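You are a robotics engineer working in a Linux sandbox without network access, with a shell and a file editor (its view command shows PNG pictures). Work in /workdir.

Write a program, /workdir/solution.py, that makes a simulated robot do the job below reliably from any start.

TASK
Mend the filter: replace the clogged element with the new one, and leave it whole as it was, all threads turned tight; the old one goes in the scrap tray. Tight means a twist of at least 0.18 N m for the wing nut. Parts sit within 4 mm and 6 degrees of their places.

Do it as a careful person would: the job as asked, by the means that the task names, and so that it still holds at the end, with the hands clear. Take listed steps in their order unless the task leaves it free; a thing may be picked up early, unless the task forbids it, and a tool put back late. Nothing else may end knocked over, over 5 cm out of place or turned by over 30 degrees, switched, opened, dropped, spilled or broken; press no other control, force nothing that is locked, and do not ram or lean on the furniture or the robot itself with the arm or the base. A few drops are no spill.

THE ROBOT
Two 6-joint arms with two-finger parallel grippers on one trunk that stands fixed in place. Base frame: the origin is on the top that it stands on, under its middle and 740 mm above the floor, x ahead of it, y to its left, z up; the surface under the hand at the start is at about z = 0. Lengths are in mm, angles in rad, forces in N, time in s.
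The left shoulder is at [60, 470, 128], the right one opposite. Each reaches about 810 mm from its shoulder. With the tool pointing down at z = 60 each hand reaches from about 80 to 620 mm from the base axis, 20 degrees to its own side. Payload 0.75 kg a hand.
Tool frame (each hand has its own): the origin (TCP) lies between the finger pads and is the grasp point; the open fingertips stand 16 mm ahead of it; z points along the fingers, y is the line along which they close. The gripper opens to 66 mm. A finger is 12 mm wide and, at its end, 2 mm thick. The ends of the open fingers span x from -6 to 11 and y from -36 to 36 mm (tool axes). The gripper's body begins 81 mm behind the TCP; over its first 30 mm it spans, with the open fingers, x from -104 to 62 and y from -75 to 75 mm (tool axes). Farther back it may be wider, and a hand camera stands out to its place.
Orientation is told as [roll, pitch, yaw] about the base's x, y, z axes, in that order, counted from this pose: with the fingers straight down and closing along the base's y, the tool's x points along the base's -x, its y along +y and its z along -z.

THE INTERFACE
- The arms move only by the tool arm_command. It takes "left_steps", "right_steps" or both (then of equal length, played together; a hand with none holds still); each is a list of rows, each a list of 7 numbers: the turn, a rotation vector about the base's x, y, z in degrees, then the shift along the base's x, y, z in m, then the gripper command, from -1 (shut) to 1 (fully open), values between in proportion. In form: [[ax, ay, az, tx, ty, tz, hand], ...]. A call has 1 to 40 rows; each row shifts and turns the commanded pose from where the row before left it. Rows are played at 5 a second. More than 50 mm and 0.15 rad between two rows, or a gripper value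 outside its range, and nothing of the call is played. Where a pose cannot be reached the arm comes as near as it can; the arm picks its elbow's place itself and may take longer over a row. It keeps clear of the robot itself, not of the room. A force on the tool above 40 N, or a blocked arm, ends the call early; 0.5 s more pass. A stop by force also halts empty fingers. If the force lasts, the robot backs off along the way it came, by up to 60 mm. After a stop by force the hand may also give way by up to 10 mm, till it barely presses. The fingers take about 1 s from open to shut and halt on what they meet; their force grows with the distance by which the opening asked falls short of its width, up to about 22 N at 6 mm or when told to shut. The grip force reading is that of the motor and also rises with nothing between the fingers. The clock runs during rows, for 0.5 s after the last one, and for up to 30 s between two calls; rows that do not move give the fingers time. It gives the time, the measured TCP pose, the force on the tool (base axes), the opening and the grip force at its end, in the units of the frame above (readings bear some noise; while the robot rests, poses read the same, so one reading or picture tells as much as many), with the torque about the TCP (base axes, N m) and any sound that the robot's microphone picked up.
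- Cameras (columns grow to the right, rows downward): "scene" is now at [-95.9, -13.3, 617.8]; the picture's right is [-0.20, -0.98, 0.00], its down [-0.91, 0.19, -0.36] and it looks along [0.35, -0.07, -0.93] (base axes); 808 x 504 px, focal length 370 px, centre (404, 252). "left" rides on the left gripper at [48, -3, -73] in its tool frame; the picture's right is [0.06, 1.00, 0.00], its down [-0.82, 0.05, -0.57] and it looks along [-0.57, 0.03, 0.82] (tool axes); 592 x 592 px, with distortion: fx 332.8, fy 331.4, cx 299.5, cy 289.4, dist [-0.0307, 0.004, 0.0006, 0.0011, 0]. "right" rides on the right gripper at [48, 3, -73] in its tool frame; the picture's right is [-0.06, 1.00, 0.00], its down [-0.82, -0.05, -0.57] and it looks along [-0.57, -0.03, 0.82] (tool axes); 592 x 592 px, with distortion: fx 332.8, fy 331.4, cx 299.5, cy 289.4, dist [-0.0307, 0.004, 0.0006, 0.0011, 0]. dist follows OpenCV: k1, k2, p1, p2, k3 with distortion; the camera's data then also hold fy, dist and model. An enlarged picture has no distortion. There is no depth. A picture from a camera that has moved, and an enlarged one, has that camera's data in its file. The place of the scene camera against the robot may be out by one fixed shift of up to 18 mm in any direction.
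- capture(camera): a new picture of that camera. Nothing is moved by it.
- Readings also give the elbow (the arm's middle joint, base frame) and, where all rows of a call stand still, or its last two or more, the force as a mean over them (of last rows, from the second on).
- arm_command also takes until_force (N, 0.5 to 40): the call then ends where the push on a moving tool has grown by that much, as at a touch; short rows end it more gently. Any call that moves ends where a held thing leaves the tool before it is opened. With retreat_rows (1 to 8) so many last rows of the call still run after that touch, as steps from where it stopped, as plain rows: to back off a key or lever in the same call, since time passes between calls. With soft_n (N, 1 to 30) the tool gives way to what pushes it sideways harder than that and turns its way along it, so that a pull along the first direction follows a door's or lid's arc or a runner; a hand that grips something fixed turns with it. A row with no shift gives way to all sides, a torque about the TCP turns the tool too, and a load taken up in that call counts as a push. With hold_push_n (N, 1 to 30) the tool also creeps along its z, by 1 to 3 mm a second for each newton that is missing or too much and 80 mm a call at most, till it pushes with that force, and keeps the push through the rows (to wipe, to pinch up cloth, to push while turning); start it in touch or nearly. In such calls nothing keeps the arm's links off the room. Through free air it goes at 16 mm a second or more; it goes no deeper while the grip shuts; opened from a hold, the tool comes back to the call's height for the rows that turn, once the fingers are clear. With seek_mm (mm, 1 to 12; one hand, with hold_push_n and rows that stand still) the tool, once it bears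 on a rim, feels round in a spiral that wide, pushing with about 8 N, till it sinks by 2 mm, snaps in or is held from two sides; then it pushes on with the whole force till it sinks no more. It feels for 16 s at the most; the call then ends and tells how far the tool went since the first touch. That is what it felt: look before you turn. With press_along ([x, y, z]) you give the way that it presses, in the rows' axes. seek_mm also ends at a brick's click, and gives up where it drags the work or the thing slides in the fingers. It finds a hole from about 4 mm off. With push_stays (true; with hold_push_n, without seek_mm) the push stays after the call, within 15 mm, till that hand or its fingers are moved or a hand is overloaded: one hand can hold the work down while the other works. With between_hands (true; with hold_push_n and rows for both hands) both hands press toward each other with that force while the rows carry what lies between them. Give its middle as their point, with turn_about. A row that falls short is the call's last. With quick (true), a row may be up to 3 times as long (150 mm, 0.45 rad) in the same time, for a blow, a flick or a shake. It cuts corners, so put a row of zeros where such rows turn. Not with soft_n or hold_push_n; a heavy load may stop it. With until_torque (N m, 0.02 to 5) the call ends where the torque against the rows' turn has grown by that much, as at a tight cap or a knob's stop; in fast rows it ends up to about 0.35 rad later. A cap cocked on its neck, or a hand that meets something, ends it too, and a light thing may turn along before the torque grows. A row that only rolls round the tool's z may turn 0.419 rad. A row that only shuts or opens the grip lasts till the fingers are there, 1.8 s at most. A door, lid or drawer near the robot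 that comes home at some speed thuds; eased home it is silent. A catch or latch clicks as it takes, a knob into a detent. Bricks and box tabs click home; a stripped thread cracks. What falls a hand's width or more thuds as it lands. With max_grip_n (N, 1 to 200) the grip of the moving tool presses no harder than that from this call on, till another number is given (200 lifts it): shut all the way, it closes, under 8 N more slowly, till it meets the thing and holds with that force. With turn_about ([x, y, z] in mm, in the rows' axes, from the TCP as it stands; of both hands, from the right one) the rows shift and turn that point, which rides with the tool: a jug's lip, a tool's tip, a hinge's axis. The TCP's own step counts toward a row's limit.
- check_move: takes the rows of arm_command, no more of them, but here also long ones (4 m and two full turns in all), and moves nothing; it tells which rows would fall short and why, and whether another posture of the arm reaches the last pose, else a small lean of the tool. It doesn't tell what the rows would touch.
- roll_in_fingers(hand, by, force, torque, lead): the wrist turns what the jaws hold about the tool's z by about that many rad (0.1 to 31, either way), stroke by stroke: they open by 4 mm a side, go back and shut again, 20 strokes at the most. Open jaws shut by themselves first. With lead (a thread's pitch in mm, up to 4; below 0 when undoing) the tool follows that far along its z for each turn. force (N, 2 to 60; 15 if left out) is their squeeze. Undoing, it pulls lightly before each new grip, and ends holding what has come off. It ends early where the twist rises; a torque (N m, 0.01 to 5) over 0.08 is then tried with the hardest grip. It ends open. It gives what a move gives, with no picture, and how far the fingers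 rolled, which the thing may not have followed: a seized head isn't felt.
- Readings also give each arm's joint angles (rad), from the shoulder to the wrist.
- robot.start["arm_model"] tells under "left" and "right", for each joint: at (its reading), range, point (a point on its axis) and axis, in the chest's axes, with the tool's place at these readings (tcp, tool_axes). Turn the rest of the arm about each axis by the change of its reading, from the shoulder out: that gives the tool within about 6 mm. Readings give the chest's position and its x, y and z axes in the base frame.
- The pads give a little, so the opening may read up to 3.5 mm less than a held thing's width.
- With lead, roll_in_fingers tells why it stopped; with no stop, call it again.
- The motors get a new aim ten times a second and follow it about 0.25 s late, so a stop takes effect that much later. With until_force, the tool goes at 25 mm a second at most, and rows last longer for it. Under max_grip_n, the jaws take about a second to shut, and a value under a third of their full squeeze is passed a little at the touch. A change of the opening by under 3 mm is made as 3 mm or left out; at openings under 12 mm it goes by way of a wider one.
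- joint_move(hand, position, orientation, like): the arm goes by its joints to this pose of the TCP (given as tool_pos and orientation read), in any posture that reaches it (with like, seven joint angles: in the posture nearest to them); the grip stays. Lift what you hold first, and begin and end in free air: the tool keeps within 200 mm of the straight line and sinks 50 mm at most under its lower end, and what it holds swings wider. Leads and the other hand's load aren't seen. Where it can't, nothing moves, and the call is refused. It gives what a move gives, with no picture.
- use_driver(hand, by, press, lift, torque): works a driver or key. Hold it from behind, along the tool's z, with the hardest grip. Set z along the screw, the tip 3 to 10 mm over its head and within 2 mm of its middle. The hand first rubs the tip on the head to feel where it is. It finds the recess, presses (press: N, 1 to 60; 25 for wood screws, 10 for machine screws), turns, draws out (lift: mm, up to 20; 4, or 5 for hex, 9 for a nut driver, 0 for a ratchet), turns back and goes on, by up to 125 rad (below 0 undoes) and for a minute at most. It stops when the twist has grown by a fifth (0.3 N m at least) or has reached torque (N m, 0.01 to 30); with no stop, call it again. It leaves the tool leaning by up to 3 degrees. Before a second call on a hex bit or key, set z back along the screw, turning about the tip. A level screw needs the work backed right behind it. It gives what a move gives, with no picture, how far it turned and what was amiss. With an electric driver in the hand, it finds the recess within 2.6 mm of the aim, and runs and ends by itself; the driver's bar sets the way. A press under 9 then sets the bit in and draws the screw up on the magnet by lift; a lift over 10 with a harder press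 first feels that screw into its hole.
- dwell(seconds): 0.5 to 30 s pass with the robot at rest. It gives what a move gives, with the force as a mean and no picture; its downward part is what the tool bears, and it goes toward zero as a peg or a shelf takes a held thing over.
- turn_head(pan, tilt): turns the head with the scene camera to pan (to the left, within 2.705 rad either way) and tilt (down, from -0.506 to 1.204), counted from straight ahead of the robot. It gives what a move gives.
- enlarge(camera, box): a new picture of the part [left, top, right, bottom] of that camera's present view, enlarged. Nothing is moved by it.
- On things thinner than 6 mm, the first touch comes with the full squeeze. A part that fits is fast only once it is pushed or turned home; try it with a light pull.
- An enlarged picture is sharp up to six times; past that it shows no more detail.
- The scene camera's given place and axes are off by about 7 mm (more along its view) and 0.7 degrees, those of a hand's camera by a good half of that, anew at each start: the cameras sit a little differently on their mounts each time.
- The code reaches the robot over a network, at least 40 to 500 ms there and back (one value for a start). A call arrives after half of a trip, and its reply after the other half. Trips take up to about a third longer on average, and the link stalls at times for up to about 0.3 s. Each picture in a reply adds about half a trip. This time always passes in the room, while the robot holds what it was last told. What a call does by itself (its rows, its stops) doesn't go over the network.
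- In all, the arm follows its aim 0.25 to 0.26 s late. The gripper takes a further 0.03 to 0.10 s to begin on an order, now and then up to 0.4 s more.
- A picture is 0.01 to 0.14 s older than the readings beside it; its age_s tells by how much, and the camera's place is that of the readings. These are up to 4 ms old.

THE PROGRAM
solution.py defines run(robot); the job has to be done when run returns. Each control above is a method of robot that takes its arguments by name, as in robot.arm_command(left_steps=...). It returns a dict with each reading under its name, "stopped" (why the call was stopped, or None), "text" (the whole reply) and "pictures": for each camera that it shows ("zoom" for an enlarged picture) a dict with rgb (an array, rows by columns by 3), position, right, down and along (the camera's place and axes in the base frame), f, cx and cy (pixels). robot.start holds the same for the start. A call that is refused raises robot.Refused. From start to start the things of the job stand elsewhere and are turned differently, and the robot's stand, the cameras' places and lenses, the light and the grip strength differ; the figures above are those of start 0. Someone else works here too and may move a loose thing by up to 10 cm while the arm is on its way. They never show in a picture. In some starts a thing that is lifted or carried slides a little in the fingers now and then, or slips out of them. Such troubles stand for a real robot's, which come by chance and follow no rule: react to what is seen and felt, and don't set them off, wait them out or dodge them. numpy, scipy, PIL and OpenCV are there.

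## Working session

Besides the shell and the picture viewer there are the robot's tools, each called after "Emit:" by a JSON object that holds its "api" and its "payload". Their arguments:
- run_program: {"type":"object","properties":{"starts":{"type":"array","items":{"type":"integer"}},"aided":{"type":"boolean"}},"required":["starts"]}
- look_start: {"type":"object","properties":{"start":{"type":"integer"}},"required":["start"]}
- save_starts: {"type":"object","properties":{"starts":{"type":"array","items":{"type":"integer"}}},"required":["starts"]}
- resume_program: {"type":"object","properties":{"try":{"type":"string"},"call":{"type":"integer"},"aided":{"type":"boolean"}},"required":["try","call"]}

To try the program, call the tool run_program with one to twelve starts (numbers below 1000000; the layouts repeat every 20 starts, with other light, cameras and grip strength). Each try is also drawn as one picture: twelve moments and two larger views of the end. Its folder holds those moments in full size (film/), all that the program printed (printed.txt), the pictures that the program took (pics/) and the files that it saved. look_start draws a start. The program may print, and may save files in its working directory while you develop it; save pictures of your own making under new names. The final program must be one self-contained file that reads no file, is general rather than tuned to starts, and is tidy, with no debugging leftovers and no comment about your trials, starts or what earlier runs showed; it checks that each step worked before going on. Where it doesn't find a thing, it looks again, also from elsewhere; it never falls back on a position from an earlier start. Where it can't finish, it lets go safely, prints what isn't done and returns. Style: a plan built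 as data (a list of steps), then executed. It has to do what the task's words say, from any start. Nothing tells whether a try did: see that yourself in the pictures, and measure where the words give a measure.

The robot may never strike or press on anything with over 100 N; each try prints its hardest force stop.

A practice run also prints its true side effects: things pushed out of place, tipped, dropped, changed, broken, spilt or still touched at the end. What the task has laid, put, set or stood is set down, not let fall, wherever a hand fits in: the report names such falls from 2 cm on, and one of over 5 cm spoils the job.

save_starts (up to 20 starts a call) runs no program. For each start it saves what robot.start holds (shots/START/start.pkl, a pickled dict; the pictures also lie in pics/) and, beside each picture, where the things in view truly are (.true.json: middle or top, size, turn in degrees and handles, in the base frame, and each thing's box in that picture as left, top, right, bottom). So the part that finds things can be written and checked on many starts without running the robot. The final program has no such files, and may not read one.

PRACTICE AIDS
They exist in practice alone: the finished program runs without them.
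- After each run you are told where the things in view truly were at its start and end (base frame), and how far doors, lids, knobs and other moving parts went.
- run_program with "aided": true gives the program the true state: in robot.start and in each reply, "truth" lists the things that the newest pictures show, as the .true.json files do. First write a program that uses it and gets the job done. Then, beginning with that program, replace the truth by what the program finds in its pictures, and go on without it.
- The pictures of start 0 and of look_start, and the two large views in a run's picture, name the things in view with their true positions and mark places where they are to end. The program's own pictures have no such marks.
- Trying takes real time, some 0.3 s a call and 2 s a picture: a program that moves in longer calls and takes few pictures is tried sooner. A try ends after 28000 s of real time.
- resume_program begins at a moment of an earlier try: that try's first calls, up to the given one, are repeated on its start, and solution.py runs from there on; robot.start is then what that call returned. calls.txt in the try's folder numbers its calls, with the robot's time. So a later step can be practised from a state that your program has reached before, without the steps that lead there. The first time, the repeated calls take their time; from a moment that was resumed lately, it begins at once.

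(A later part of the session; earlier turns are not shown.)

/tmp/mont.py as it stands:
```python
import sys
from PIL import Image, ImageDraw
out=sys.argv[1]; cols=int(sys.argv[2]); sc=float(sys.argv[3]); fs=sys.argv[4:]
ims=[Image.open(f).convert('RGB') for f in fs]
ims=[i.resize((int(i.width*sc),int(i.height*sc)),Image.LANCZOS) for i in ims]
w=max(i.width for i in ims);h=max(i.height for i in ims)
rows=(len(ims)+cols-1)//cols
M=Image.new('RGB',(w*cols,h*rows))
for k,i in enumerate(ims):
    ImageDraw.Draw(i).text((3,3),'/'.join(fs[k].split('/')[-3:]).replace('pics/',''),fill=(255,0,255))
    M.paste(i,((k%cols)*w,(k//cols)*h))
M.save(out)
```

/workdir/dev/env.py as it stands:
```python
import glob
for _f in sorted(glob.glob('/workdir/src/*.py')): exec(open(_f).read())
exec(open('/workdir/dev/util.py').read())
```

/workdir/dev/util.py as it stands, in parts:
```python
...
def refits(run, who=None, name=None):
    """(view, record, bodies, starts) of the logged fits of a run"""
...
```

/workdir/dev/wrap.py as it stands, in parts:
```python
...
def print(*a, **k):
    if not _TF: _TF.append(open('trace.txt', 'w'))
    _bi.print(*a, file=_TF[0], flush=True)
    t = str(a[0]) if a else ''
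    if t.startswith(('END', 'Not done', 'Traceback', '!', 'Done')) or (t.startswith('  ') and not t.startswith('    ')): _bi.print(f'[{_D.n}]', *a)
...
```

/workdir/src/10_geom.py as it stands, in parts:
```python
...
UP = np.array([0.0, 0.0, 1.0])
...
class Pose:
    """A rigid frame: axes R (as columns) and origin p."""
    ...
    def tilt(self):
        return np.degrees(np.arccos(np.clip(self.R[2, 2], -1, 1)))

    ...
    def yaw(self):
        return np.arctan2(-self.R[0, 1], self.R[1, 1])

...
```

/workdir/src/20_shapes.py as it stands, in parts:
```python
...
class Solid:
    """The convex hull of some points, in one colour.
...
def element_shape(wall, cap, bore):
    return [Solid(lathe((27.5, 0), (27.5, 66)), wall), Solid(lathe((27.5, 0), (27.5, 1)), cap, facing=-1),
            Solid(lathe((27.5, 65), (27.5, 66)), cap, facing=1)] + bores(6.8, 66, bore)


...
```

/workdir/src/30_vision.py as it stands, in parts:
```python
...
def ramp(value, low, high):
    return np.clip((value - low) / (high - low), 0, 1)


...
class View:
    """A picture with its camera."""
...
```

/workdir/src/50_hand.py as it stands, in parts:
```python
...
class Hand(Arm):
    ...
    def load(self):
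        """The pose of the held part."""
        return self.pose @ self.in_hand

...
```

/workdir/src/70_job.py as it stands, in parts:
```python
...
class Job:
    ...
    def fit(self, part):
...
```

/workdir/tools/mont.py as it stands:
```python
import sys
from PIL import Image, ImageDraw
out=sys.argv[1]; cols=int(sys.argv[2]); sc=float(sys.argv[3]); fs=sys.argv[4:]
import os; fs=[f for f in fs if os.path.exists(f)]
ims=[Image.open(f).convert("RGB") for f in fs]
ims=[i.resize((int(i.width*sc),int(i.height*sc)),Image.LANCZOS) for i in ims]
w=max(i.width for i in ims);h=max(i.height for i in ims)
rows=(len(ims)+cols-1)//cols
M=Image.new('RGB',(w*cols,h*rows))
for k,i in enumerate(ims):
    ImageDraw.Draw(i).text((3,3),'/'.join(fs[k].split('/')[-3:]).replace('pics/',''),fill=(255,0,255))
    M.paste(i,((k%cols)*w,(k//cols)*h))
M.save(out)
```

```bash
cd /workdir && for r in 104 117 119; do echo "=== $r"; grep -n 'DROP clogged\|^  the clogged\|sight clogged\|search_table clogged' runs/029_start$r/trace.txt | sed -e 's/  */ /g' | cut -c1-200 | awk '/DROP/{p=1} p' | head -32; done
```

```text
=== 104
219:! DROP clogged element from [207.4 227.1 202.7]
222: the clogged element has slipped out of the fingers
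229: [227] 334s search_table clogged element share 0.09 moved [ 11.6 -22.8 11. ] at [409.6 -53.8 11. ] tilt [0. 0.] yaw -1 TRUE[227] [270.0, 297.0] z[-7.0, 70.0] yaw28.0 tilt90 (0.0s)
230: [227] 334s search_table clogged element share 0.21 moved [ 10. -10.2 6.2] at [425.9 -13.4 33.8] tilt 90 yaw -123 TRUE[227] [270.0, 297.0] z[-7.0, 70.0] yaw28.0 tilt90 (0.3s)
239: [244] 349s search_table clogged element share 0.09 moved [-20.4 18.2 -8.1] at [214.2 235.6 -8.1] tilt [-0. -0.] yaw 3 TRUE[244] [270.0, 297.0] z[-7.0, 70.0] yaw28.0 tilt90 (0.0s)
240: [244] 349s search_table clogged element share 0.30 moved [-16.1 13.1 -6. ] at [251.5 230.7 21.6] tilt 90 yaw -180 TRUE[244] [270.0, 297.0] z[-7.0, 70.0] yaw28.0 tilt90 (0.3s)
247: [253] 361s search_table clogged element share 0.34 moved [ 9.8 -9.9 -8.2] at [574.7 585.2 -8.2] tilt [ 0.4 -0.4] yaw 2 TRUE[253] [270.0, 297.0] z[-7.0, 70.0] yaw28.0 tilt90 (0.0s)
248: [253] 361s search_table clogged element share 0.18 moved [-15.7 7.7 -8. ] at [559.3 571.1 19.6] tilt 90 yaw 107 TRUE[253] [270.0, 297.0] z[-7.0, 70.0] yaw28.0 tilt90 (0.3s)
252: [258] 367s search_table clogged element share 0.02 moved [29.4 6.2 28.5] at [232. 631.5 28.5] tilt [ 0.3 -0.1] yaw 17 TRUE[258] [270.0, 297.0] z[-7.0, 70.0] yaw28.0 tilt90 (0.1s)
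253: [258] 367s search_table clogged element share 0.49 moved [25.2 19.7 8.2] at [260.9 643.1 35.6] tilt 90 yaw 177 TRUE[258] [270.0, 297.0] z[-7.0, 70.0] yaw28.0 tilt90 (0.7s)
257: [263] 377s search_table clogged element share 0.06 moved [ 0.4 14.3 4. ] at [191.4 222.5 4. ] tilt [0. 0.] yaw -3 TRUE[263] [270.0, 297.0] z[-7.0, 70.0] yaw28.0 tilt90 (0.3s)
258: [263] 377s search_table clogged element share 0.57 moved [21.4 9.5 0.1] at [245.4 217. 27.6] tilt 90 yaw 179 TRUE[263] [270.0, 297.0] z[-7.0, 70.0] yaw28.0 tilt90 (1.0s)
262: [268] 382s search_table clogged element share 0.23 moved [-17.2 10.6 15.9] at [134.9 627.2 15.9] tilt [0.3 0. ] yaw 2 TRUE[268] [270.0, 297.0] z[-7.0, 70.0] yaw28.0 tilt90 (0.1s)
263: [268] 382s search_table clogged element share 0.26 moved [ 16.2 0.9 -11.6] at [201.4 615.7 16. ] tilt 90 yaw 177 TRUE[268] [270.0, 297.0] z[-7.0, 70.0] yaw28.0 tilt90 (0.7s)
268: [274] 396s search_table clogged element share 0.15 moved [-4.5 2. -2.1] at [ 40.7 494.3 -2.1] tilt [0.5 0.1] yaw -1 TRUE[274] [270.0, 297.0] z[-7.0, 70.0] yaw28.0 tilt90 (0.0s)
269: [274] 396s search_table clogged element share 0.21 moved [-11. -1.7 1. ] at [ 2.8 481.2 28.3] tilt 90 yaw 17 TRUE[274] [270.0, 297.0] z[-7.0, 70.0] yaw28.0 tilt90 (0.7s)
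270: [275] 396s search_table clogged element share 0.14 moved [ -8.9 -8.2 -13.3] at [ 66.7 378.4 -13.3] tilt [-0.1 0. ] yaw -1 TRUE[275] [270.0, 297.0] z[-7.0, 70.0] yaw28.0 tilt90 (0.1s)
271: [275] 396s search_table clogged element share 0.14 moved [-38.1 -8.3 -18.2] at [ 27.4 409.7 9.2] tilt 90 yaw -72 TRUE[275] [270.0, 297.0] z[-7.0, 70.0] yaw28.0 tilt90 (0.9s)
275: [280] 402s search_table clogged element share 0.20 moved [-12.4 6.1 18.4] at [-47.7 627.9 18.4] tilt [-0. -0.] yaw 2 TRUE[280] [270.0, 297.0] z[-7.0, 70.0] yaw28.0 tilt90 (0.1s)
276: [280] 402s search_table clogged element share 0.25 moved [ 7.2 10.4 25.2] at [-59.7 622.6 52.5] tilt 90 yaw 17 TRUE[280] [270.0, 297.0] z[-7.0, 70.0] yaw28.0 tilt90 (0.5s)
277: [281] 402s search_table clogged element share 0.13 moved [ 6. -5.1 -10.9] at [296.1 229.2 -10.9] tilt [ 0.4 -0.1] yaw 0 TRUE[281] [270.0, 297.0] z[-7.0, 70.0] yaw28.0 tilt90 (0.2s)
278: [281] 402s search_table clogged element share 0.37 moved [ -6.1 -9.6 -12. ] at [251.2 225.5 15.6] tilt 90 yaw -1 TRUE[281] [270.0, 297.0] z[-7.0, 70.0] yaw28.0 tilt90 (0.5s)
279: [282] 402s search_table clogged element share 0.12 moved [-7.6 -0.1 1.5] at [112.8 495.3 1.5] tilt [-0.4 -0. ] yaw -3 TRUE[282] [270.0, 297.0] z[-7.0, 70.0] yaw28.0 tilt90 (0.2s)
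280: [282] 402s search_table clogged element share 0.21 moved [-15.3 -13. -19.9] at [137.8 480.7 7.6] tilt 90 yaw 177 TRUE[282] [270.0, 297.0] z[-7.0, 70.0] yaw28.0 tilt90 (0.5s)
281: [283] 402s search_table clogged element share 0.27 moved [ -7.2 -10.5 -19.4] at [ 42.1 483.7 -19.4] tilt [-0.4 -0. ] yaw 4 TRUE[283] [270.0, 297.0] z[-7.0, 70.0] yaw28.0 tilt90 (0.1s)
282: [283] 402s search_table clogged element share 0.23 moved [ -7.4 -16.7 -18.5] at [ 64.4 501.3 9. ] tilt 90 yaw -134 TRUE[283] [270.0, 297.0] z[-7.0, 70.0] yaw28.0 tilt90 (0.4s)
283: [284] 402s search_table clogged element share 0.11 moved [ 39.5 1. -15. ] at [150. 349.5 -15. ] tilt [-0.1 -0.1] yaw 2 TRUE[284] [270.0, 297.0] z[-7.0, 70.0] yaw28.0 tilt90 (0.1s)
284: [284] 402s search_table clogged element share 0.17 moved [ -5.4 -17.7 -19.2] at [136.9 339.4 8.3] tilt 90 yaw -165 TRUE[284] [270.0, 297.0] z[-7.0, 70.0] yaw28.0 tilt90 (0.8s)
288: [289] 410s search_table clogged element share 0.09 moved [-13.7 22. 14.9] at [-117.7 -18.5 14.9] tilt [ 0. -0.] yaw -4 TRUE[289] [270.0, 297.0] z[-7.0, 70.0] yaw28.0 tilt90 (0.1s)
289: [289] 410s search_table clogged element share 0.12 moved [ -8.3 -10.5 7.9] at [-121.5 -19.5 35.5] tilt 90 yaw -74 TRUE[289] [270.0, 297.0] z[-7.0, 70.0] yaw28.0 tilt90 (0.7s)
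290: [290] 410s search_table clogged element share 0.11 moved [ 7.3 38.5 -6.3] at [-164.4 -36.2 -6.3] tilt [-0. -0.3] yaw -2 TRUE[290] [270.0, 297.0] z[-7.0, 70.0] yaw28.0 tilt90 (0.1s)
291: [290] 410s search_table clogged element share 0.15 moved [ 0.3 37. -6.1] at [-145.9 -17.1 21.4] tilt 90 yaw -141 TRUE[290] [270.0, 297.0] z[-7.0, 70.0] yaw28.0 tilt90 (0.6s)
=== 117
307:! DROP clogged element from [205. 363.3 136.1]
310: the clogged element has slipped out of the fingers
317: [291] 396s search_table clogged element share 0.13 moved [-11.5 -4.7 -4.5] at [183. 279.3 -4.5] tilt [-0.2 0. ] yaw 2 TRUE[291] [187.0, 271.0] z[1.0, 63.0] yaw175.0 tilt90 (0.1s)
318: [291] 396s search_table clogged element share 0.71 moved [ 5.6 -1.8 -8.3] at [202.5 315.2 19.4] tilt 90 yaw -95 TRUE[291] [187.0, 271.0] z[1.0, 63.0] yaw175.0 tilt90 (1.0s)
321: [296] 399s search_table clogged element share 0.14 moved [-11.3 -6. -6.3] at [182.3 278.1 -6.3] tilt [-0.3 0.1] yaw -1 TRUE[296] [187.0, 271.0] z[1.0, 63.0] yaw175.0 tilt90 (0.1s)
322: [296] 399s search_table clogged element share 0.68 moved [ 6.3 -1.7 -9.1] at [202.3 315.3 18.7] tilt 91 yaw -94 TRUE[296] [187.0, 271.0] z[1.0, 63.0] yaw175.0 tilt90 (0.6s)
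325: [301] 402s search_table clogged element share 0.11 moved [-12.4 -1.2 -5. ] at [180.7 281. -5. ] tilt [-0. -0.1] yaw 3 TRUE[301] [187.0, 271.0] z[1.0, 63.0] yaw175.0 tilt90 (0.1s)
326: [301] 402s search_table clogged element share 0.71 moved [ 4.6 -1. -6.1] at [200.4 314.1 21.5] tilt 90 yaw -95 TRUE[301] [187.0, 271.0] z[1.0, 63.0] yaw175.0 tilt90 (1.3s)
331: [310] 410s search_table clogged element share 0.11 moved [-12.3 0.4 -8. ] at [178.3 282.3 -8. ] tilt [ 0.1 -0.3] yaw 1 TRUE[310] [187.0, 271.0] z[1.0, 63.0] yaw175.0 tilt90 (0.2s)
332: [310] 410s search_table clogged element share 0.54 moved [ 6.2 -1.2 -7.6] at [194. 247.7 19.8] tilt 90 yaw 85 TRUE[310] [187.0, 271.0] z[1.0, 63.0] yaw175.0 tilt90 (0.8s)
336: [315] 417s search_table clogged element share 0.17 moved [-1.2 -0.8 13.1] at [ 30.6 -539.4 13.1] tilt [-0.1 0.1] yaw -2 TRUE[315] [187.0, 271.0] z[1.0, 63.0] yaw175.0 tilt90 (0.2s)
337: [315] 417s search_table clogged element share 0.22 moved [-13.8 -17. 22.8] at [ 49.5 -565.4 50.4] tilt 90 yaw 163 TRUE[315] [187.0, 271.0] z[1.0, 63.0] yaw175.0 tilt90 (0.4s)
341: [320] 422s search_table clogged element share 0.34 moved [ 2.1 -3.8 -8.3] at [195.8 293.2 -8.3] tilt [-1.5 0.4] yaw 7 TRUE[320] [187.0, 271.0] z[1.0, 63.0] yaw175.0 tilt90 (0.1s)
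342: [320] 422s search_table clogged element share 0.58 moved [ 1.4 -9.5 2.4] at [197.2 320.5 31. ] tilt 92 yaw -95 TRUE[320] [187.0, 271.0] z[1.0, 63.0] yaw175.0 tilt90 (0.4s)
346: [325] 427s search_table clogged element share 0.03 moved [-22.7 5.6 30.9] at [129.4 641. 30.9] tilt [ 0.3 -0.1] yaw 16 TRUE[325] [187.0, 271.0] z[1.0, 63.0] yaw175.0 tilt90 (0.1s)
347: [325] 427s search_table clogged element share 0.53 moved [37.2 8.1 15.1] at [222.4 642.2 42.1] tilt 89 yaw 178 TRUE[325] [187.0, 271.0] z[1.0, 63.0] yaw175.0 tilt90 (0.3s)
348: [326] 427s search_table clogged element share 0.34 moved [-28.8 4.8 32.2] at [247.6 630.2 32.2] tilt [ 1.3 -0.4] yaw -3 TRUE[326] [187.0, 271.0] z[1.0, 63.0] yaw175.0 tilt90 (0.0s)
349: [326] 427s search_table clogged element share 0.47 moved [-22.5 15.3 14.5] at [221.8 643.1 41.8] tilt 90 yaw -5 TRUE[326] [187.0, 271.0] z[1.0, 63.0] yaw175.0 tilt90 (0.3s)
353: [331] 437s search_table clogged element share 0.07 moved [ -4.2 7.3 -11.6] at [ -16.1 -472.2 -11.6] tilt [-0.3 0. ] yaw 4 TRUE[331] [187.0, 271.0] z[1.0, 63.0] yaw175.0 tilt90 (0.1s)
354: [331] 437s search_table clogged element share 0.16 moved [-12.1 7.7 -0.3] at [ 4.7 -487.7 27.5] tilt 90 yaw 151 TRUE[331] [187.0, 271.0] z[1.0, 63.0] yaw175.0 tilt90 (0.6s)
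355: [332] 437s search_table clogged element share 0.08 moved [-5.7 6.2 2.9] at [153.8 227.9 2.9] tilt [-0. -0.1] yaw 3 TRUE[332] [187.0, 271.0] z[1.0, 63.0] yaw175.0 tilt90 (0.1s)
356: [332] 437s search_table clogged element share 0.49 moved [16.4 1.8 -3.8] at [142.9 223.7 23.7] tilt 90 yaw -1 TRUE[332] [187.0, 271.0] z[1.0, 63.0] yaw175.0 tilt90 (0.6s)
357: [333] 437s search_table clogged element share 0.05 moved [ 14.7 16.1 -10.1] at [-33.5 168.6 -10.1] tilt [-0. -0.] yaw -2 TRUE[333] [187.0, 271.0] z[1.0, 63.0] yaw175.0 tilt90 (0.0s)
358: [333] 437s search_table clogged element share 0.18 moved [ 17. 19.9 -13.7] at [-48.2 144.2 13.8] tilt 90 yaw 59 TRUE[333] [187.0, 271.0] z[1.0, 63.0] yaw175.0 tilt90 (0.5s)
362: [338] 444s search_table clogged element share 0.23 moved [-3.9 12. 22. ] at [150.2 638.1 22. ] tilt [1. 0.2] yaw 1 TRUE[338] [187.0, 271.0] z[1.0, 63.0] yaw175.0 tilt90 (0.0s)
363: [338] 444s search_table clogged element share 0.31 moved [-0.6 14.4 8.9] at [187. 640.4 35.7] tilt 89 yaw 180 TRUE[338] [187.0, 271.0] z[1.0, 63.0] yaw175.0 tilt90 (0.4s)
368: [344] 459s search_table clogged element share 0.23 moved [ 0.2 -6.2 -13.2] at [199.3 290.6 -13.2] tilt [-0.6 -0.2] yaw 0 TRUE[344] [187.0, 271.0] z[1.0, 63.0] yaw175.0 tilt90 (0.1s)
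369: [344] 459s search_table clogged element share 0.50 moved [ 0.2 -10.3 -2.8] at [196. 253.6 24.3] tilt 89 yaw 85 TRUE[344] [187.0, 271.0] z[1.0, 63.0] yaw175.0 tilt90 (0.7s)
373: [349] 465s search_table clogged element share 0.08 moved [-6.3 3.3 1. ] at [255.6 233.6 1. ] tilt [-0. 0.1] yaw 6 TRUE[349] [187.0, 271.0] z[1.0, 63.0] yaw175.0 tilt90 (0.1s)
374: [349] 465s search_table clogged element share 0.28 moved [-18.1 -0.2 -3.5] at [210.8 229.7 24. ] tilt 90 yaw 1 TRUE[349] [187.0, 271.0] z[1.0, 63.0] yaw175.0 tilt90 (0.4s)
375: [350] 465s search_table clogged element share 0.17 moved [ 23.1 -10.9 -17.6] at [192.2 304.4 -17.6] tilt [-1.4 -0.3] yaw 4 TRUE[350] [187.0, 271.0] z[1.0, 63.0] yaw175.0 tilt90 (0.1s)
376: [350] 465s search_table clogged element share 0.16 moved [ 26.5 1.2 -13.2] at [196.6 349.3 14.1] tilt 90 yaw -93 TRUE[350] [187.0, 271.0] z[1.0, 63.0] yaw175.0 tilt90 (0.4s)
=== 119
233:! DROP clogged element from [106.6 290. 101.3]
236: the clogged element has slipped out of the fingers
243: [242] 382s search_table clogged element share 0.07 moved [-2.4 9.5 4.2] at [ 27.4 326.6 4.2] tilt [-0.5 0.3] yaw -1 TRUE[242] [51.0, 328.0] z[-9.0, 65.0] yaw-95.0 tilt90 (0.1s)
244: [242] 382s search_table clogged element share 0.71 moved [ 4.8 10.6 -20.5] at [ 67.1 324.7 8.6] tilt 93 yaw 175 TRUE[242] [51.0, 328.0] z[-9.0, 65.0] yaw-95.0 tilt90 (0.4s)
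245: [243] 382s search_table clogged element share 0.05 moved [-3.2 12.9 2.4] at [136.5 206.1 2.4] tilt [ 0. -0.] yaw 0 TRUE[243] [51.0, 328.0] z[-9.0, 65.0] yaw-95.0 tilt90 (0.1s)
246: [243] 382s search_table clogged element share 0.32 moved [ 1.4 15.3 5.8] at [174.2 209.1 33.4] tilt 90 yaw -179 TRUE[243] [51.0, 328.0] z[-9.0, 65.0] yaw-95.0 tilt90 (0.6s)
247: [244] 382s search_table clogged element share 0.06 moved [-22.4 11. -19.8] at [ 355.2 -192.3 -19.8] tilt [0.1 0.1] yaw 3 TRUE[244] [51.0, 328.0] z[-9.0, 65.0] yaw-95.0 tilt90 (0.1s)
248: [244] 382s search_table clogged element share 0.21 moved [ -1.1 -33.8 10.8] at [ 377.3 -270. 38.4] tilt 90 yaw 91 TRUE[244] [51.0, 328.0] z[-9.0, 65.0] yaw-95.0 tilt90 (0.8s)
249: [245] 382s search_table clogged element share 0.07 moved [-28. -34.1 -26.4] at [ 35.7 373.6 -26.4] tilt [-0. -0.] yaw 1 TRUE[245] [51.0, 328.0] z[-9.0, 65.0] yaw-95.0 tilt90 (0.2s)
250: [245] 382s search_table clogged element share 0.15 moved [-31. 18.5 1.2] at [ 0.9 417.5 28.7] tilt 90 yaw 15 TRUE[245] [51.0, 328.0] z[-9.0, 65.0] yaw-95.0 tilt90 (0.8s)
251: [246] 382s search_table clogged element share 0.09 moved [-17.4 10. -14.1] at [346.7 -77.5 -14.1] tilt [0. 0.1] yaw 2 TRUE[246] [51.0, 328.0] z[-9.0, 65.0] yaw-95.0 tilt90 (0.1s)
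252: [246] 382s search_table clogged element share 0.20 moved [ 7.8 -14.8 11.6] at [384.4 -71.7 38.9] tilt 90 yaw -112 TRUE[246] [51.0, 328.0] z[-9.0, 65.0] yaw-95.0 tilt90 (0.6s)
255: [251] 390s search_table clogged element share 0.10 moved [ 19.8 -21.6 15.3] at [ 379.4 -111.8 15.3] tilt [0.1 0.1] yaw 2 TRUE[251] [51.0, 328.0] z[-9.0, 65.0] yaw-95.0 tilt90 (0.1s)
256: [251] 390s search_table clogged element share 0.13 moved [-11.9 15.9 -10.9] at [351.7 -41.5 16.6] tilt 90 yaw -97 TRUE[251] [51.0, 328.0] z[-9.0, 65.0] yaw-95.0 tilt90 (0.8s)
257: [252] 390s search_table clogged element share 0.13 moved [ 0.1 -23.3 23.7] at [ 127.5 -656.9 23.7] tilt [-0.2 -0.3] yaw -0 TRUE[252] [51.0, 328.0] z[-9.0, 65.0] yaw-95.0 tilt90 (0.1s)
258: [252] 390s search_table clogged element share 0.23 moved [ 12.9 -14.1 17.6] at [ 173.2 -649.1 45.1] tilt 90 yaw 178 TRUE[252] [51.0, 328.0] z[-9.0, 65.0] yaw-95.0 tilt90 (0.7s)
259: [253] 390s search_table clogged element share 0.06 moved [-17.7 -18.8 13.4] at [ -48.6 -657.4 13.4] tilt [0.1 0. ] yaw 2 TRUE[253] [51.0, 328.0] z[-9.0, 65.0] yaw-95.0 tilt90 (0.2s)
260: [253] 390s search_table clogged element share 0.17 moved [-18.9 -8.9 12.3] at [ -16.9 -647.3 39.6] tilt 90 yaw -180 TRUE[253] [51.0, 328.0] z[-9.0, 65.0] yaw-95.0 tilt90 (0.9s)
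263: [258] 396s search_table clogged element share 0.09 moved [-0.2 8.6 3.2] at [ 32.7 328.8 3.2] tilt [-0.3 0.1] yaw 3 TRUE[258] [51.0, 328.0] z[-9.0, 65.0] yaw-95.0 tilt90 (0.2s)
264: [258] 396s search_table clogged element share 0.51 moved [ 1. 5.1 -9.9] at [ 0.9 327.8 17.3] tilt 90 yaw -4 TRUE[258] [51.0, 328.0] z[-9.0, 65.0] yaw-95.0 tilt90 (0.7s)
265: [259] 396s search_table clogged element share 0.06 moved [-5.1 12. 0.6] at [139.9 210.6 0.6] tilt [ 0. -0.] yaw -2 TRUE[259] [51.0, 328.0] z[-9.0, 65.0] yaw-95.0 tilt90 (0.1s)
266: [259] 396s search_table clogged element share 0.32 moved [-0.8 14.3 4. ] at [177.2 213.6 31.6] tilt 90 yaw -179 TRUE[259] [51.0, 328.0] z[-9.0, 65.0] yaw-95.0 tilt90 (0.9s)
267: [260] 396s search_table clogged element share 0.09 moved [31. -8.6 27. ] at [397.9 -96.5 27. ] tilt [0.1 0.1] yaw -2 TRUE[260] [51.0, 328.0] z[-9.0, 65.0] yaw-95.0 tilt90 (0.1s)
268: [260] 396s search_table clogged element share 0.13 moved [35.2 -7.4 28.6] at [ 369.4 -100. 56.1] tilt 90 yaw 8 TRUE[260] [51.0, 328.0] z[-9.0, 65.0] yaw-95.0 tilt90 (1.0s)
271: [265] 403s search_table clogged element share 0.13 moved [ 18.9 -18.5 14.8] at [ 374.7 -107. 14.8] tilt [0. 0.] yaw -1 TRUE[261] [51.0, 328.0] z[-9.0, 65.0] yaw-95.0 tilt90 (0.1s)
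272: [265] 403s search_table clogged element share 0.11 moved [ 8.7 -4.1 6.6] at [385.5 -67.2 34.2] tilt 90 yaw -130 TRUE[261] [51.0, 328.0] z[-9.0, 65.0] yaw-95.0 tilt90 (0.6s)
275: [270] 409s search_table clogged element share 0.10 moved [ -1.1 -13.3 -6.2] at [ 37.1 311.4 -6.2] tilt [-0.4 0.1] yaw -7 TRUE[270] [51.0, 328.0] z[-9.0, 65.0] yaw-95.0 tilt90 (0.2s)
276: [270] 409s search_table clogged element share 0.58 moved [-0.7 3.6 -8.4] at [ 4.3 330.9 19.1] tilt 90 yaw -4 TRUE[270] [51.0, 328.0] z[-9.0, 65.0] yaw-95.0 tilt90 (1.0s)
280: [275] 417s search_table clogged element share 0.14 moved [ 1. -15.9 -21.1] at [ 33.2 307.8 -21.1] tilt [0.4 0.1] yaw 0 TRUE[275] [51.0, 328.0] z[-9.0, 65.0] yaw-95.0 tilt90 (0.1s)
281: [275] 417s search_table clogged element share 0.34 moved [ 4.3 10. -15.8] at [ 3.7 335.6 11.8] tilt 90 yaw -3 TRUE[275] [51.0, 328.0] z[-9.0, 65.0] yaw-95.0 tilt90 (0.3s)
282: [276] 417s search_table clogged element share 0.09 moved [ -2.5 -25.9 -25.8] at [229. 239.9 -25.8] tilt [-0.1 0. ] yaw 1 TRUE[276] [51.0, 328.0] z[-9.0, 65.0] yaw-95.0 tilt90 (0.2s)
283: [276] 417s search_table clogged element share 0.26 moved [ -9.6 -22. -24.1] at [222.7 210.8 3.5] tilt 90 yaw 91 TRUE[276] [51.0, 328.0] z[-9.0, 65.0] yaw-95.0 tilt90 (0.6s)
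```

```bash
cd /workdir && grep -h 'sight clogged' runs/029_start104/trace.txt runs/029_start117/trace.txt runs/029_start119/trace.txt runs/029_start106/trace.txt runs/029_start111/trace.txt| grep -v 'z\[40' | sed -e 's/  */ /g' | cut -c1-170 | grep 'tilt90' | awk 'NR%1==0' | head -70; for d in runs/02[3-8]_*; do grep -H 'slipped' $d/printed.txt | sed 's/runs.//; s/.printed.txt//'; done
```

```text
 [306] 441s sight clogged element share 0.39 moved [ 7.4 24.9 7.8] at [268.3 669.8 36.2] tilt 91 yaw 180 TRUE[306] [270.0, 297.0] z[-7.0, 70.0] yaw28.0 tilt90 (0.1s)
 [306] 441s sight clogged element share 0.02 moved [17.6 21.9 1.1] at [245.5 666.8 1.1] tilt [-0. 0.1] yaw 4 TRUE[306] [270.0, 297.0] z[-7.0, 70.0] yaw28.0 tilt90 (0.1s)
 [306] 441s sight clogged element share 0.42 moved [20.6 17.9 -9.8] at [247.9 695.8 17.7] tilt 90 yaw -89 TRUE[306] [270.0, 297.0] z[-7.0, 70.0] yaw28.0 tilt90 (0.4s)
 [476] 658s sight clogged element share 0.34 moved [ 7.8 25. 4.6] at [267.1 670.2 32.8] tilt 91 yaw -180 TRUE[476] [270.0, 297.0] z[-7.0, 70.0] yaw28.0 tilt90 (0.0s)
 [476] 658s sight clogged element share 0.02 moved [16.5 19. -2.6] at [242.9 664. -2.6] tilt [-0.2 0.1] yaw 1 TRUE[476] [270.0, 297.0] z[-7.0, 70.0] yaw28.0 tilt90 (0.0s)
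 [476] 658s sight clogged element share 0.36 moved [ 20.6 16.9 -10.4] at [246.5 694.9 16.6] tilt 89 yaw -89 TRUE[476] [270.0, 297.0] z[-7.0, 70.0] yaw28.0 tilt90 (0.3s)
 [640] 876s sight clogged element share 0.10 moved [10.2 41. 4. ] at [271.8 683.2 32.1] tilt 91 yaw -179 TRUE[640] [270.0, 297.0] z[-7.0, 70.0] yaw28.0 tilt90 (0.1s)
 [640] 876s sight clogged element share 0.01 moved [27.3 20.1 6.9] at [256.3 661.5 6.9] tilt [-1. 0.7] yaw -0 TRUE[640] [270.0, 297.0] z[-7.0, 70.0] yaw28.0 tilt90 (0.1s)
 [640] 876s sight clogged element share 0.19 moved [24.4 35.7 6.6] at [251.6 710.4 34. ] tilt 90 yaw -88 TRUE[640] [270.0, 297.0] z[-7.0, 70.0] yaw28.0 tilt90 (0.4s)
 [816] 1104s sight clogged element share 0.05 moved [ 8.5 20.7 -5.5] at [269.7 663.1 22.7] tilt 91 yaw -179 TRUE[816] [270.0, 297.0] z[-7.0, 70.0] yaw28.0 tilt90 (0.1s)
 [816] 1104s sight clogged element share 0.04 moved [13.5 33.6 -7.1] at [242.1 675.8 -7.1] tilt [-0.7 0.1] yaw 2 TRUE[816] [270.0, 297.0] z[-7.0, 70.0] yaw28.0 tilt90 (0.
 [816] 1104s sight clogged element share 0.07 moved [-7. -5.8 8. ] at [214.2 604.2 33.8] tilt 87 yaw 78 TRUE[816] [270.0, 297.0] z[-7.0, 70.0] yaw28.0 tilt90 (0.6s)
 [367] 495s sight clogged element share 0.38 moved [-5. -5.8 -1.1] at [195.1 308.2 28.3] tilt 86 yaw -94 TRUE[367] [187.0, 271.0] z[1.0, 63.0] yaw175.0 tilt90 (0.1s)
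 [367] 495s sight clogged element share 0.14 moved [-12.6 -4.3 0.4] at [183.8 274.4 4.5] tilt [2.2 4.3] yaw -2 TRUE[367] [187.0, 271.0] z[1.0, 63.0] yaw175.0 tilt90 (0.1s
 [367] 495s sight clogged element share 0.37 moved [-5.1 -5.9 -1.5] at [195. 308.2 27.9] tilt 86 yaw -94 TRUE[367] [187.0, 271.0] z[1.0, 63.0] yaw175.0 tilt90 (0.5s)
 [452] 603s sight clogged element share 0.56 moved [-8.7 -1.6 -3.7] at [193.5 313.1 28.2] tilt 91 yaw -94 TRUE[452] [187.0, 271.0] z[1.0, 63.0] yaw175.0 tilt90 (0.0s)
 [452] 603s sight clogged element share 0.31 moved [-8.8 -1.8 -6.3] at [193.3 278.9 -2.2] tilt [-4.1 2. ] yaw 6 TRUE[452] [187.0, 271.0] z[1.0, 63.0] yaw175.0 tilt90 (0.0
 [452] 603s sight clogged element share 0.55 moved [-8.7 -1.6 -3.7] at [193.5 313.1 28.3] tilt 91 yaw -94 TRUE[452] [187.0, 271.0] z[1.0, 63.0] yaw175.0 tilt90 (0.4s)
 [454] 605s sight clogged element share 0.49 moved [ 0.9 0.3 -3. ] at [194.6 312.2 31. ] tilt 94 yaw -94 TRUE[454] [187.0, 271.0] z[1.0, 63.0] yaw175.0 tilt90 (0.1s)
 [461] 614s sight clogged element share 0.41 moved [ 2.3 0.9 -2.4] at [196.8 312. 30.2] tilt 92 yaw -94 TRUE[461] [187.0, 271.0] z[1.0, 63.0] yaw175.0 tilt90 (0.0s)
 [340] 512s sight clogged element share 0.79 moved [-22.5 -3.1 -3.3] at [-18. 328.9 26.6] tilt 94 yaw -6 TRUE[340] [51.0, 328.0] z[-9.0, 65.0] yaw-95.0 tilt90 (0.1s)
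 [348] 532s sight clogged element share 0.90 moved [-0.1 0.8 -4.9] at [-17.8 329.9 24.6] tilt 93 yaw -6 TRUE[348] [51.0, 328.0] z[-9.0, 65.0] yaw-95.0 tilt90 (0.1s)
 [355] 548s sight clogged element share 0.88 moved [ 0.2 -0.1 -6. ] at [-17.9 330. 23.2] tilt 93 yaw -6 TRUE[355] [51.0, 328.0] z[-9.0, 65.0] yaw-95.0 tilt90 (0.1s)
 [362] 563s sight clogged element share 0.88 moved [24.6 0.4 -3.7] at [ 6.1 329.3 23.3] tilt 89 yaw -4 TRUE[362] [51.0, 328.0] z[-9.0, 65.0] yaw-95.0 tilt90 (0.1s)
 [364] 565s sight clogged element share 0.86 moved [ 0.7 1.4 -5. ] at [ 6.8 330.4 22.2] tilt 90 yaw -4 TRUE[364] [51.0, 328.0] z[-9.0, 65.0] yaw-95.0 tilt90 (0.1s)
 [481] 723s sight clogged element share 0.73 moved [-26.2 1. -4.2] at [ -6.1 335.5 21.1] tilt 86 yaw 159 TRUE[481] [2.0, 344.0] z[-8.0, 63.0] yaw-109.0 tilt90 (0.1s)
 [490] 746s sight clogged element share 0.85 moved [ 0.2 0.5 -6.4] at [ -5.5 336.3 19.5] tilt 87 yaw 159 TRUE[490] [2.0, 344.0] z[-8.0, 63.0] yaw-109.0 tilt90 (0.1s)
 [498] 765s sight clogged element share 0.84 moved [ 0.5 -0.1 -6.7] at [ -5.5 336.5 19.3] tilt 87 yaw 159 TRUE[498] [2.0, 344.0] z[-8.0, 63.0] yaw-109.0 tilt90 (0.1s)
 [505] 784s sight clogged element share 0.57 moved [ 3.9 -1.2 -12.3] at [ -1.9 336. 14.9] tilt 89 yaw 160 TRUE[505] [2.0, 344.0] z[-8.0, 63.0] yaw-109.0 tilt90 (0.1s)
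 [505] 784s sight clogged element share 0.23 moved [-3.6 0.5 -6.1] at [-42.4 346.7 -6. ] tilt [3.5 3.9] yaw -2 TRUE[505] [2.0, 344.0] z[-8.0, 63.0] yaw-109.0 tilt90 (0.0s
 [505] 784s sight clogged element share 0.57 moved [ 3.9 -1.2 -12.2] at [ -1.9 336. 14.9] tilt 89 yaw 160 TRUE[505] [2.0, 344.0] z[-8.0, 63.0] yaw-109.0 tilt90 (0.4s)
 [512] 800s sight clogged element share 0.85 moved [26.9 -4.2 -8.4] at [ 20.1 334.6 19.4] tilt 90 yaw 162 TRUE[512] [2.0, 344.0] z[-8.0, 63.0] yaw-109.0 tilt90 (0.1s)
 [514] 802s sight clogged element share 0.42 moved [-5.2 -1.2 1.1] at [ 15.7 332.9 24.9] tilt 84 yaw 164 TRUE[514] [2.0, 344.0] z[-8.0, 63.0] yaw-109.0 tilt90 (0.1s)
 [617] 938s sight clogged element share 0.29 moved [28.4 30.4 10.6] at [197. 667.7 38.2] tilt 90 yaw 180 TRUE[617] [2.0, 344.0] z[-8.0, 63.0] yaw-109.0 tilt90 (0.0s)
 [617] 938s sight clogged element share 0.08 moved [-18. 26.4 5.5] at [116.2 663.6 5.5] tilt [2.3 0.2] yaw -0 TRUE[617] [2.0, 344.0] z[-8.0, 63.0] yaw-109.0 tilt90 (0.1s)
 [617] 938s sight clogged element share 0.31 moved [28.2 29.6 12.4] at [130.8 666.8 39.8] tilt 90 yaw 0 TRUE[617] [2.0, 344.0] z[-8.0, 63.0] yaw-109.0 tilt90 (0.2s)
 [252] 327s sight clogged element share 0.80 moved [-7.5 -6.3 -1.5] at [220.2 165.6 26.2] tilt 90 yaw -178 TRUE[252] [202.0, 154.0] z[0.0, 56.0] yaw95.0 tilt90 (0.0s)
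 [254] 328s sight clogged element share 0.83 moved [-0. 1.5 -2.4] at [220. 167.2 24.9] tilt 90 yaw -178 TRUE[254] [202.0, 154.0] z[0.0, 56.0] yaw95.0 tilt90 (0.1s)
 [265] 340s sight clogged element share 0.74 moved [ 1.2 3.7 -3.7] at [220.9 171.1 23.2] tilt 89 yaw -178 TRUE[265] [202.0, 155.0] z[0.0, 57.0] yaw95.0 tilt90 (0.0s)
023_start38:[100]   the wing nut has slipped out of the fingers
023_start39:[177]   the spring has slipped out of the fingers
024_start45:[353]   the wing nut has slipped out of the fingers
024_start45:[447]   the wing nut has slipped out of the fingers
024_start52:[137]   the wing nut has slipped out of the fingers
025_start56:  the wing nut has slipped out of the fingers
025_start56:  the wing nut has slipped out of the fingers
025_start61:  the cover has slipped out of the fingers
025_start62:  the new element has slipped out of the fingers
026_start56:[174]   the wing nut has slipped out of the fingers
026_start69:[147]   the cover has slipped out of the fingers
027_start77:[337]   the cover has slipped out of the fingers
028_start76:[342]   the cover has slipped out of the fingers
```

```bash
cd /workdir && ls runs/029_start104/dbg | grep '^02[2-9]\|^030' | tr '\n' ' '; python3 tools/mont.py /tmp/a.png 3 0.75 $(ls runs/029_start104/dbg/0244* | tail -1) $(ls runs/029_start104/dbg/0258* | tail -1) $(ls runs/029_start104/dbg/0263* | tail -1) $(ls runs/029_start104/dbg/0281* | tail -1) $(ls runs/029_start117/dbg/0367* | head -1) $(ls runs/029_start117/dbg/0461* | head -1)
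```

```text
0223_084_search_table.jpg 0225_085_search_stud.jpg 0225_086_search_stud.jpg 0227_087_search_table.jpg 0227_088_search_table.jpg 0230_089_search_stud.jpg 0230_090_search_stud.jpg 0234_091_search_stud.jpg 0234_092_search_stud.jpg 0238_093_search_stud.jpg 0238_094_search_stud.jpg 0242_095_search_stud.jpg 0242_096_search_stud.jpg 0244_097_search_table.jpg 0244_098_search_table.jpg 0247_099_search_stud.jpg 0247_100_search_stud.jpg 0251_101_search_stud.jpg 0251_102_search_stud.jpg 0253_103_search_table.jpg 0253_104_search_table.jpg 0256_105_search_stud.jpg 0256_106_search_stud.jpg 0258_107_search_table.jpg 0258_108_search_table.jpg 0261_109_search_stud.jpg 0261_110_search_stud.jpg 0263_111_search_table.jpg 0263_112_search_table.jpg 0266_113_search_stud.jpg 0266_114_search_stud.jpg 0268_115_search_table.jpg 0268_116_search_table.jpg 0272_117_search_stud.jpg 0272_118_search_stud.jpg 0274_119_search_table.jpg 0274_120_search_table.jpg 0275_121_search_table.jpg 0275_122_search_table.jpg 0278_123_search_stud.jpg 0278_124_search_stud.jpg 0280_125_search_table.jpg 0280_126_search_table.jpg 0281_127_search_table.jpg 0281_128_search_table.jpg 0282_129_search_table.jpg 0282_130_search_table.jpg 0283_131_search_table.jpg 0283_132_search_table.jpg 0284_133_search_table.jpg 0284_134_search_table.jpg 0287_135_search_stud.jpg 0287_136_search_stud.jpg 0289_137_search_table.jpg 0289_138_search_table.jpg 0290_139_search_table.jpg 0290_140_search_table.jpg 0291_141_search_table.jpg 0291_142_search_table.jpg 0292_143_search_table.jpg 0292_144_search_table.jpg 0293_145_search_table.jpg 0293_146_search_table.jpg 0296_147_search_stud.jpg 0296_148_search_stud.jpg 0298_149_search_table.jpg 0298_150_search_table.jpg 0301_151_search_stud.jpg 0301_152_search_stud.jpg 0303_153_search_table.jpg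 0303_154_search_table.jpg 0306_155_sight.jpg 0306_156_sight.jpg 0306_157_sight.jpg 
```

View /tmp/a.png

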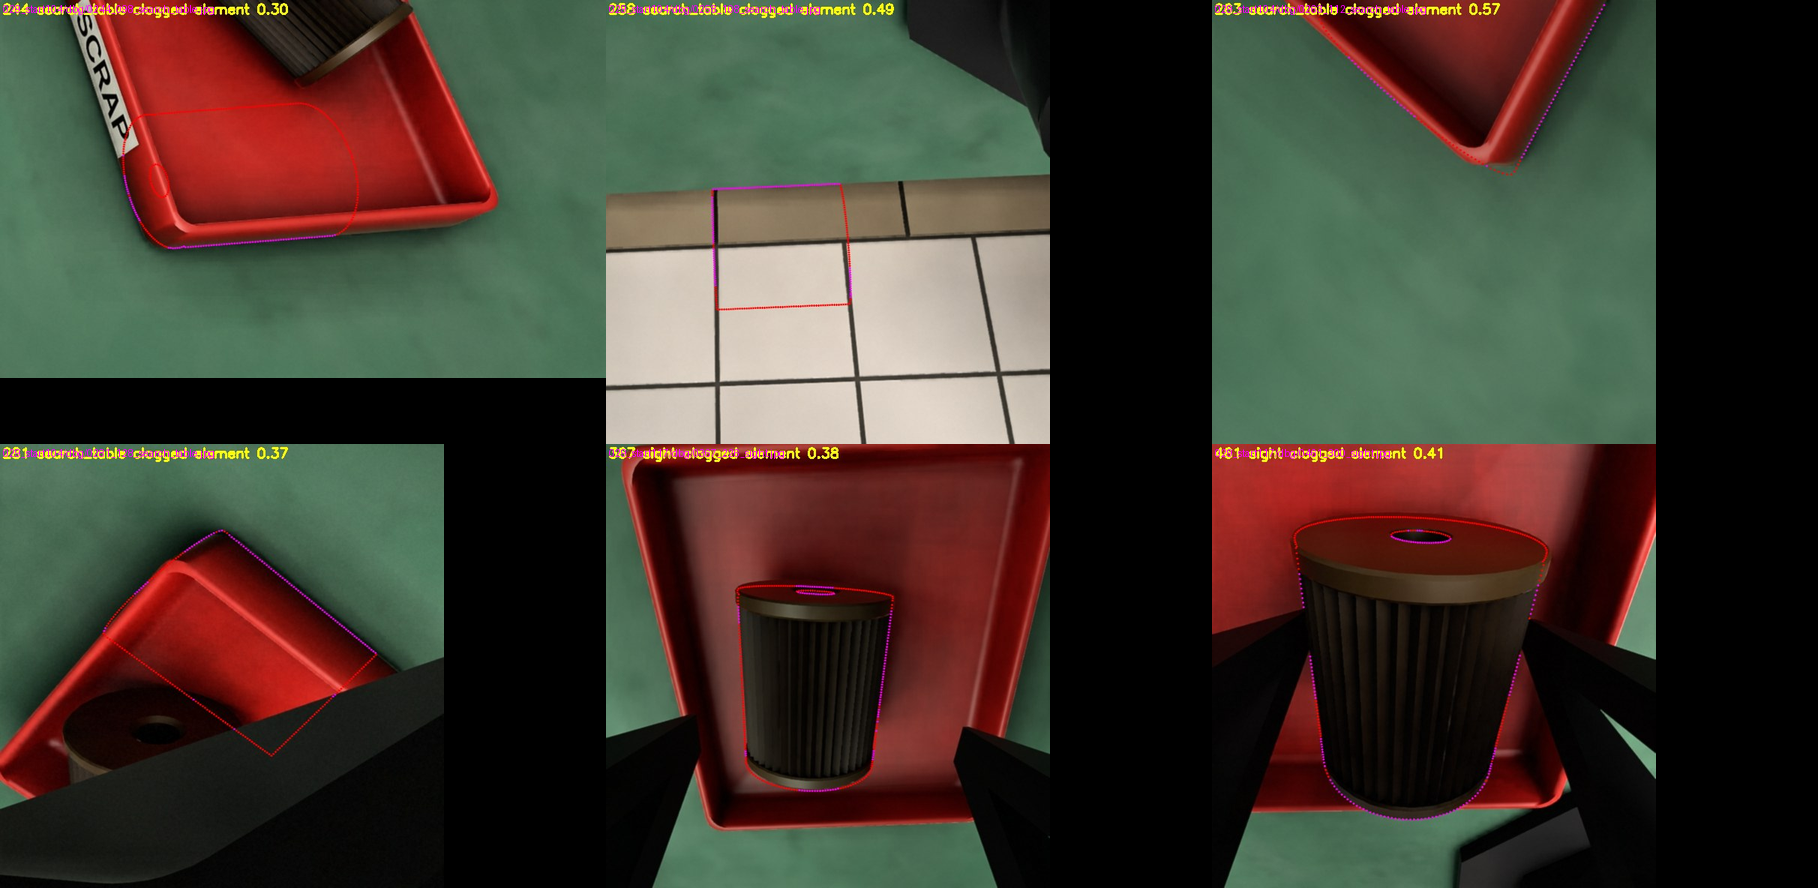

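```bash
cd /workdir && cat > /tmp/grime_set.py <<'E'
exec(open('/workdir/dev/env.py').read())
import re
out=[]
for d in sorted(glob.glob('runs/02[2-9]_*')):
    run=os.path.basename(d)
    if not os.path.exists(d+'/fits.pkl'): continue
    T={}
    for l in open(d+'/trace.txt'):
        m=re.match(r'\s+\[(\d+)\] \S+ (sight|search_table) clogged.*TRUE\[(\d+)\] \[([-\d.]+), ([-\d.]+)\] z\[([-\d.]+), ([-\d.]+)\] yaw([-\d.]+) tilt(\d+)',l)
        if m: T[int(m[1])]=[float(x) for x in m.groups()[2:]]
    best={}
    try:
        for v,r,B,S in refits(run,('sight','search_table'),'clogged element'):
            if B[r['own']][0][0].colour!='grime' or r['n'] not in T: continue
            if r['n'] not in best or r['share']>best[r['n']][1]['share']: best[r['n']]=(v,r)
    except Exception as e: print(run,e)
    for n,(v,r) in best.items():
        t=T[n]; c=Pose(*r['pose'])(UP*33); err=np.hypot(c[0]-t[1],c[1]-t[2])
        if r['share']>0.3 or err<30:
            out.append((run,n,r['who'],r['share'],v.rgb.astype(np.uint8) if 0 else v.rgb.astype(np.float16),{k:getattr(v,k) for k in ('f','centre','gains','size')},(v.camera.R,v.camera.p),r,err,t))
pickle.dump(out,open('/tmp/grimeviews.pkl','wb')); print(len(out),sum(o[8]<30 for o in out))
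E
python3 /tmp/grime_set.py
```

```text
532 322
```

```bash
cd /workdir && cat > /tmp/grime_ev.py <<'E'
exec(open('/workdir/dev/env.py').read())
V=pickle.load(open('/tmp/grimeviews.pkl','rb'))
_sh=shade
def shade(rgb,c):
    r,g,b=np.moveaxis(rgb+5.0,-1,0); top=np.maximum(np.maximum(r,g),b)
    if c=='A': return ramp(r/g,0.88,1.0)*ramp(r/g,2.7,2.0)*ramp(g/b,3.0,2.3)*ramp(top,150,110)*ramp(b/r,1.3,1.1)
    if c=='B': return ramp(r/g,0.88,1.0)*ramp(r-g,55,25)*ramp(g/b,3.0,2.3)*ramp(top,150,110)*ramp(b/r,1.3,1.1)
    if c=='C': return ramp(r/g,0.9,1.05)*ramp(r-1.25*g,42,14)*ramp(g/b,3.0,2.3)*ramp(top,150,110)
    if c=='D': return ramp(r/g,0.95,1.08)*ramp(r-1.25*g,50,15)*ramp(g/b,3.0,2.3)*ramp(top,140,100)
    return _sh(rgb,c)
opts=['grime','A','B','C','D']
def one(v):
    w=View.__new__(View); w.__dict__.update(v[5]); w.rgb=v[4].astype(np.float32); w.camera=Pose(*v[6]); r=v[7]
    B=[([Solid(p.astype(float),c,ww,f) for p,c,ww,f in S],Pose(*P)) for S,P in r['bodies']]
    o=[]
    for k in opts:
        B[r['own']]=(element_shape(k,k,'black'),Pose(*r['pose']))
        o.append(fit(w,B,r['own'],r['slack'],r['pivot'],reaches=(9,6,4,3,3))[1])
    return o
from multiprocessing import Pool
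R=np.array(Pool(6).map(one,V))
true=np.array([v[8]<30 for v in V]); hand=np.array([v[2]=='sight' for v in V]); up=np.array([v[9][6]<30 for v in V]); tray=np.array([0<v[9][3] for v in V])
for nm,m in (('sight upright',true&hand&up),('sight lying tray',true&hand&~up&tray),('sight lying table',true&hand&~up&~tray),('search true tray',true&~hand&tray),('search true table',true&~hand&~tray),('false',~true)):
    if m.any(): print(f'{nm:18} n{m.sum():3}','  '.join(f'{k}: {R[m,i].mean():.2f} [{np.percentile(R[m,i],5):.2f},{np.percentile(R[m,i],95):.2f}]' for i,k in enumerate(opts)))
E
python3 /tmp/grime_ev.py
```

```text
sight upright      n 94 grime: 0.80 [0.64,0.92]  A: 0.82 [0.68,0.93]  B: 0.84 [0.71,0.93]  C: 0.83 [0.67,0.93]  D: 0.83 [0.67,0.93]
sight lying tray   n 11 grime: 0.56 [0.39,0.75]  A: 0.61 [0.46,0.79]  B: 0.67 [0.47,0.76]  C: 0.70 [0.47,0.82]  D: 0.67 [0.46,0.75]
sight lying table  n 29 grime: 0.76 [0.35,0.95]  A: 0.77 [0.39,0.96]  B: 0.80 [0.62,0.96]  C: 0.81 [0.65,0.96]  D: 0.80 [0.62,0.95]
search true tray   n 31 grime: 0.56 [0.30,0.72]  A: 0.62 [0.29,0.79]  B: 0.76 [0.28,0.99]  C: 0.70 [0.29,0.95]  D: 0.70 [0.30,0.98]
search true table  n157 grime: 0.66 [0.45,0.87]  A: 0.69 [0.43,0.91]  B: 0.69 [0.38,0.85]  C: 0.69 [0.35,0.91]  D: 0.68 [0.37,0.87]
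false              n210 grime: 0.46 [0.31,0.80]  A: 0.41 [0.07,0.84]  B: 0.41 [0.07,0.84]  C: 0.45 [0.26,0.85]  D: 0.45 [0.29,0.85]
```

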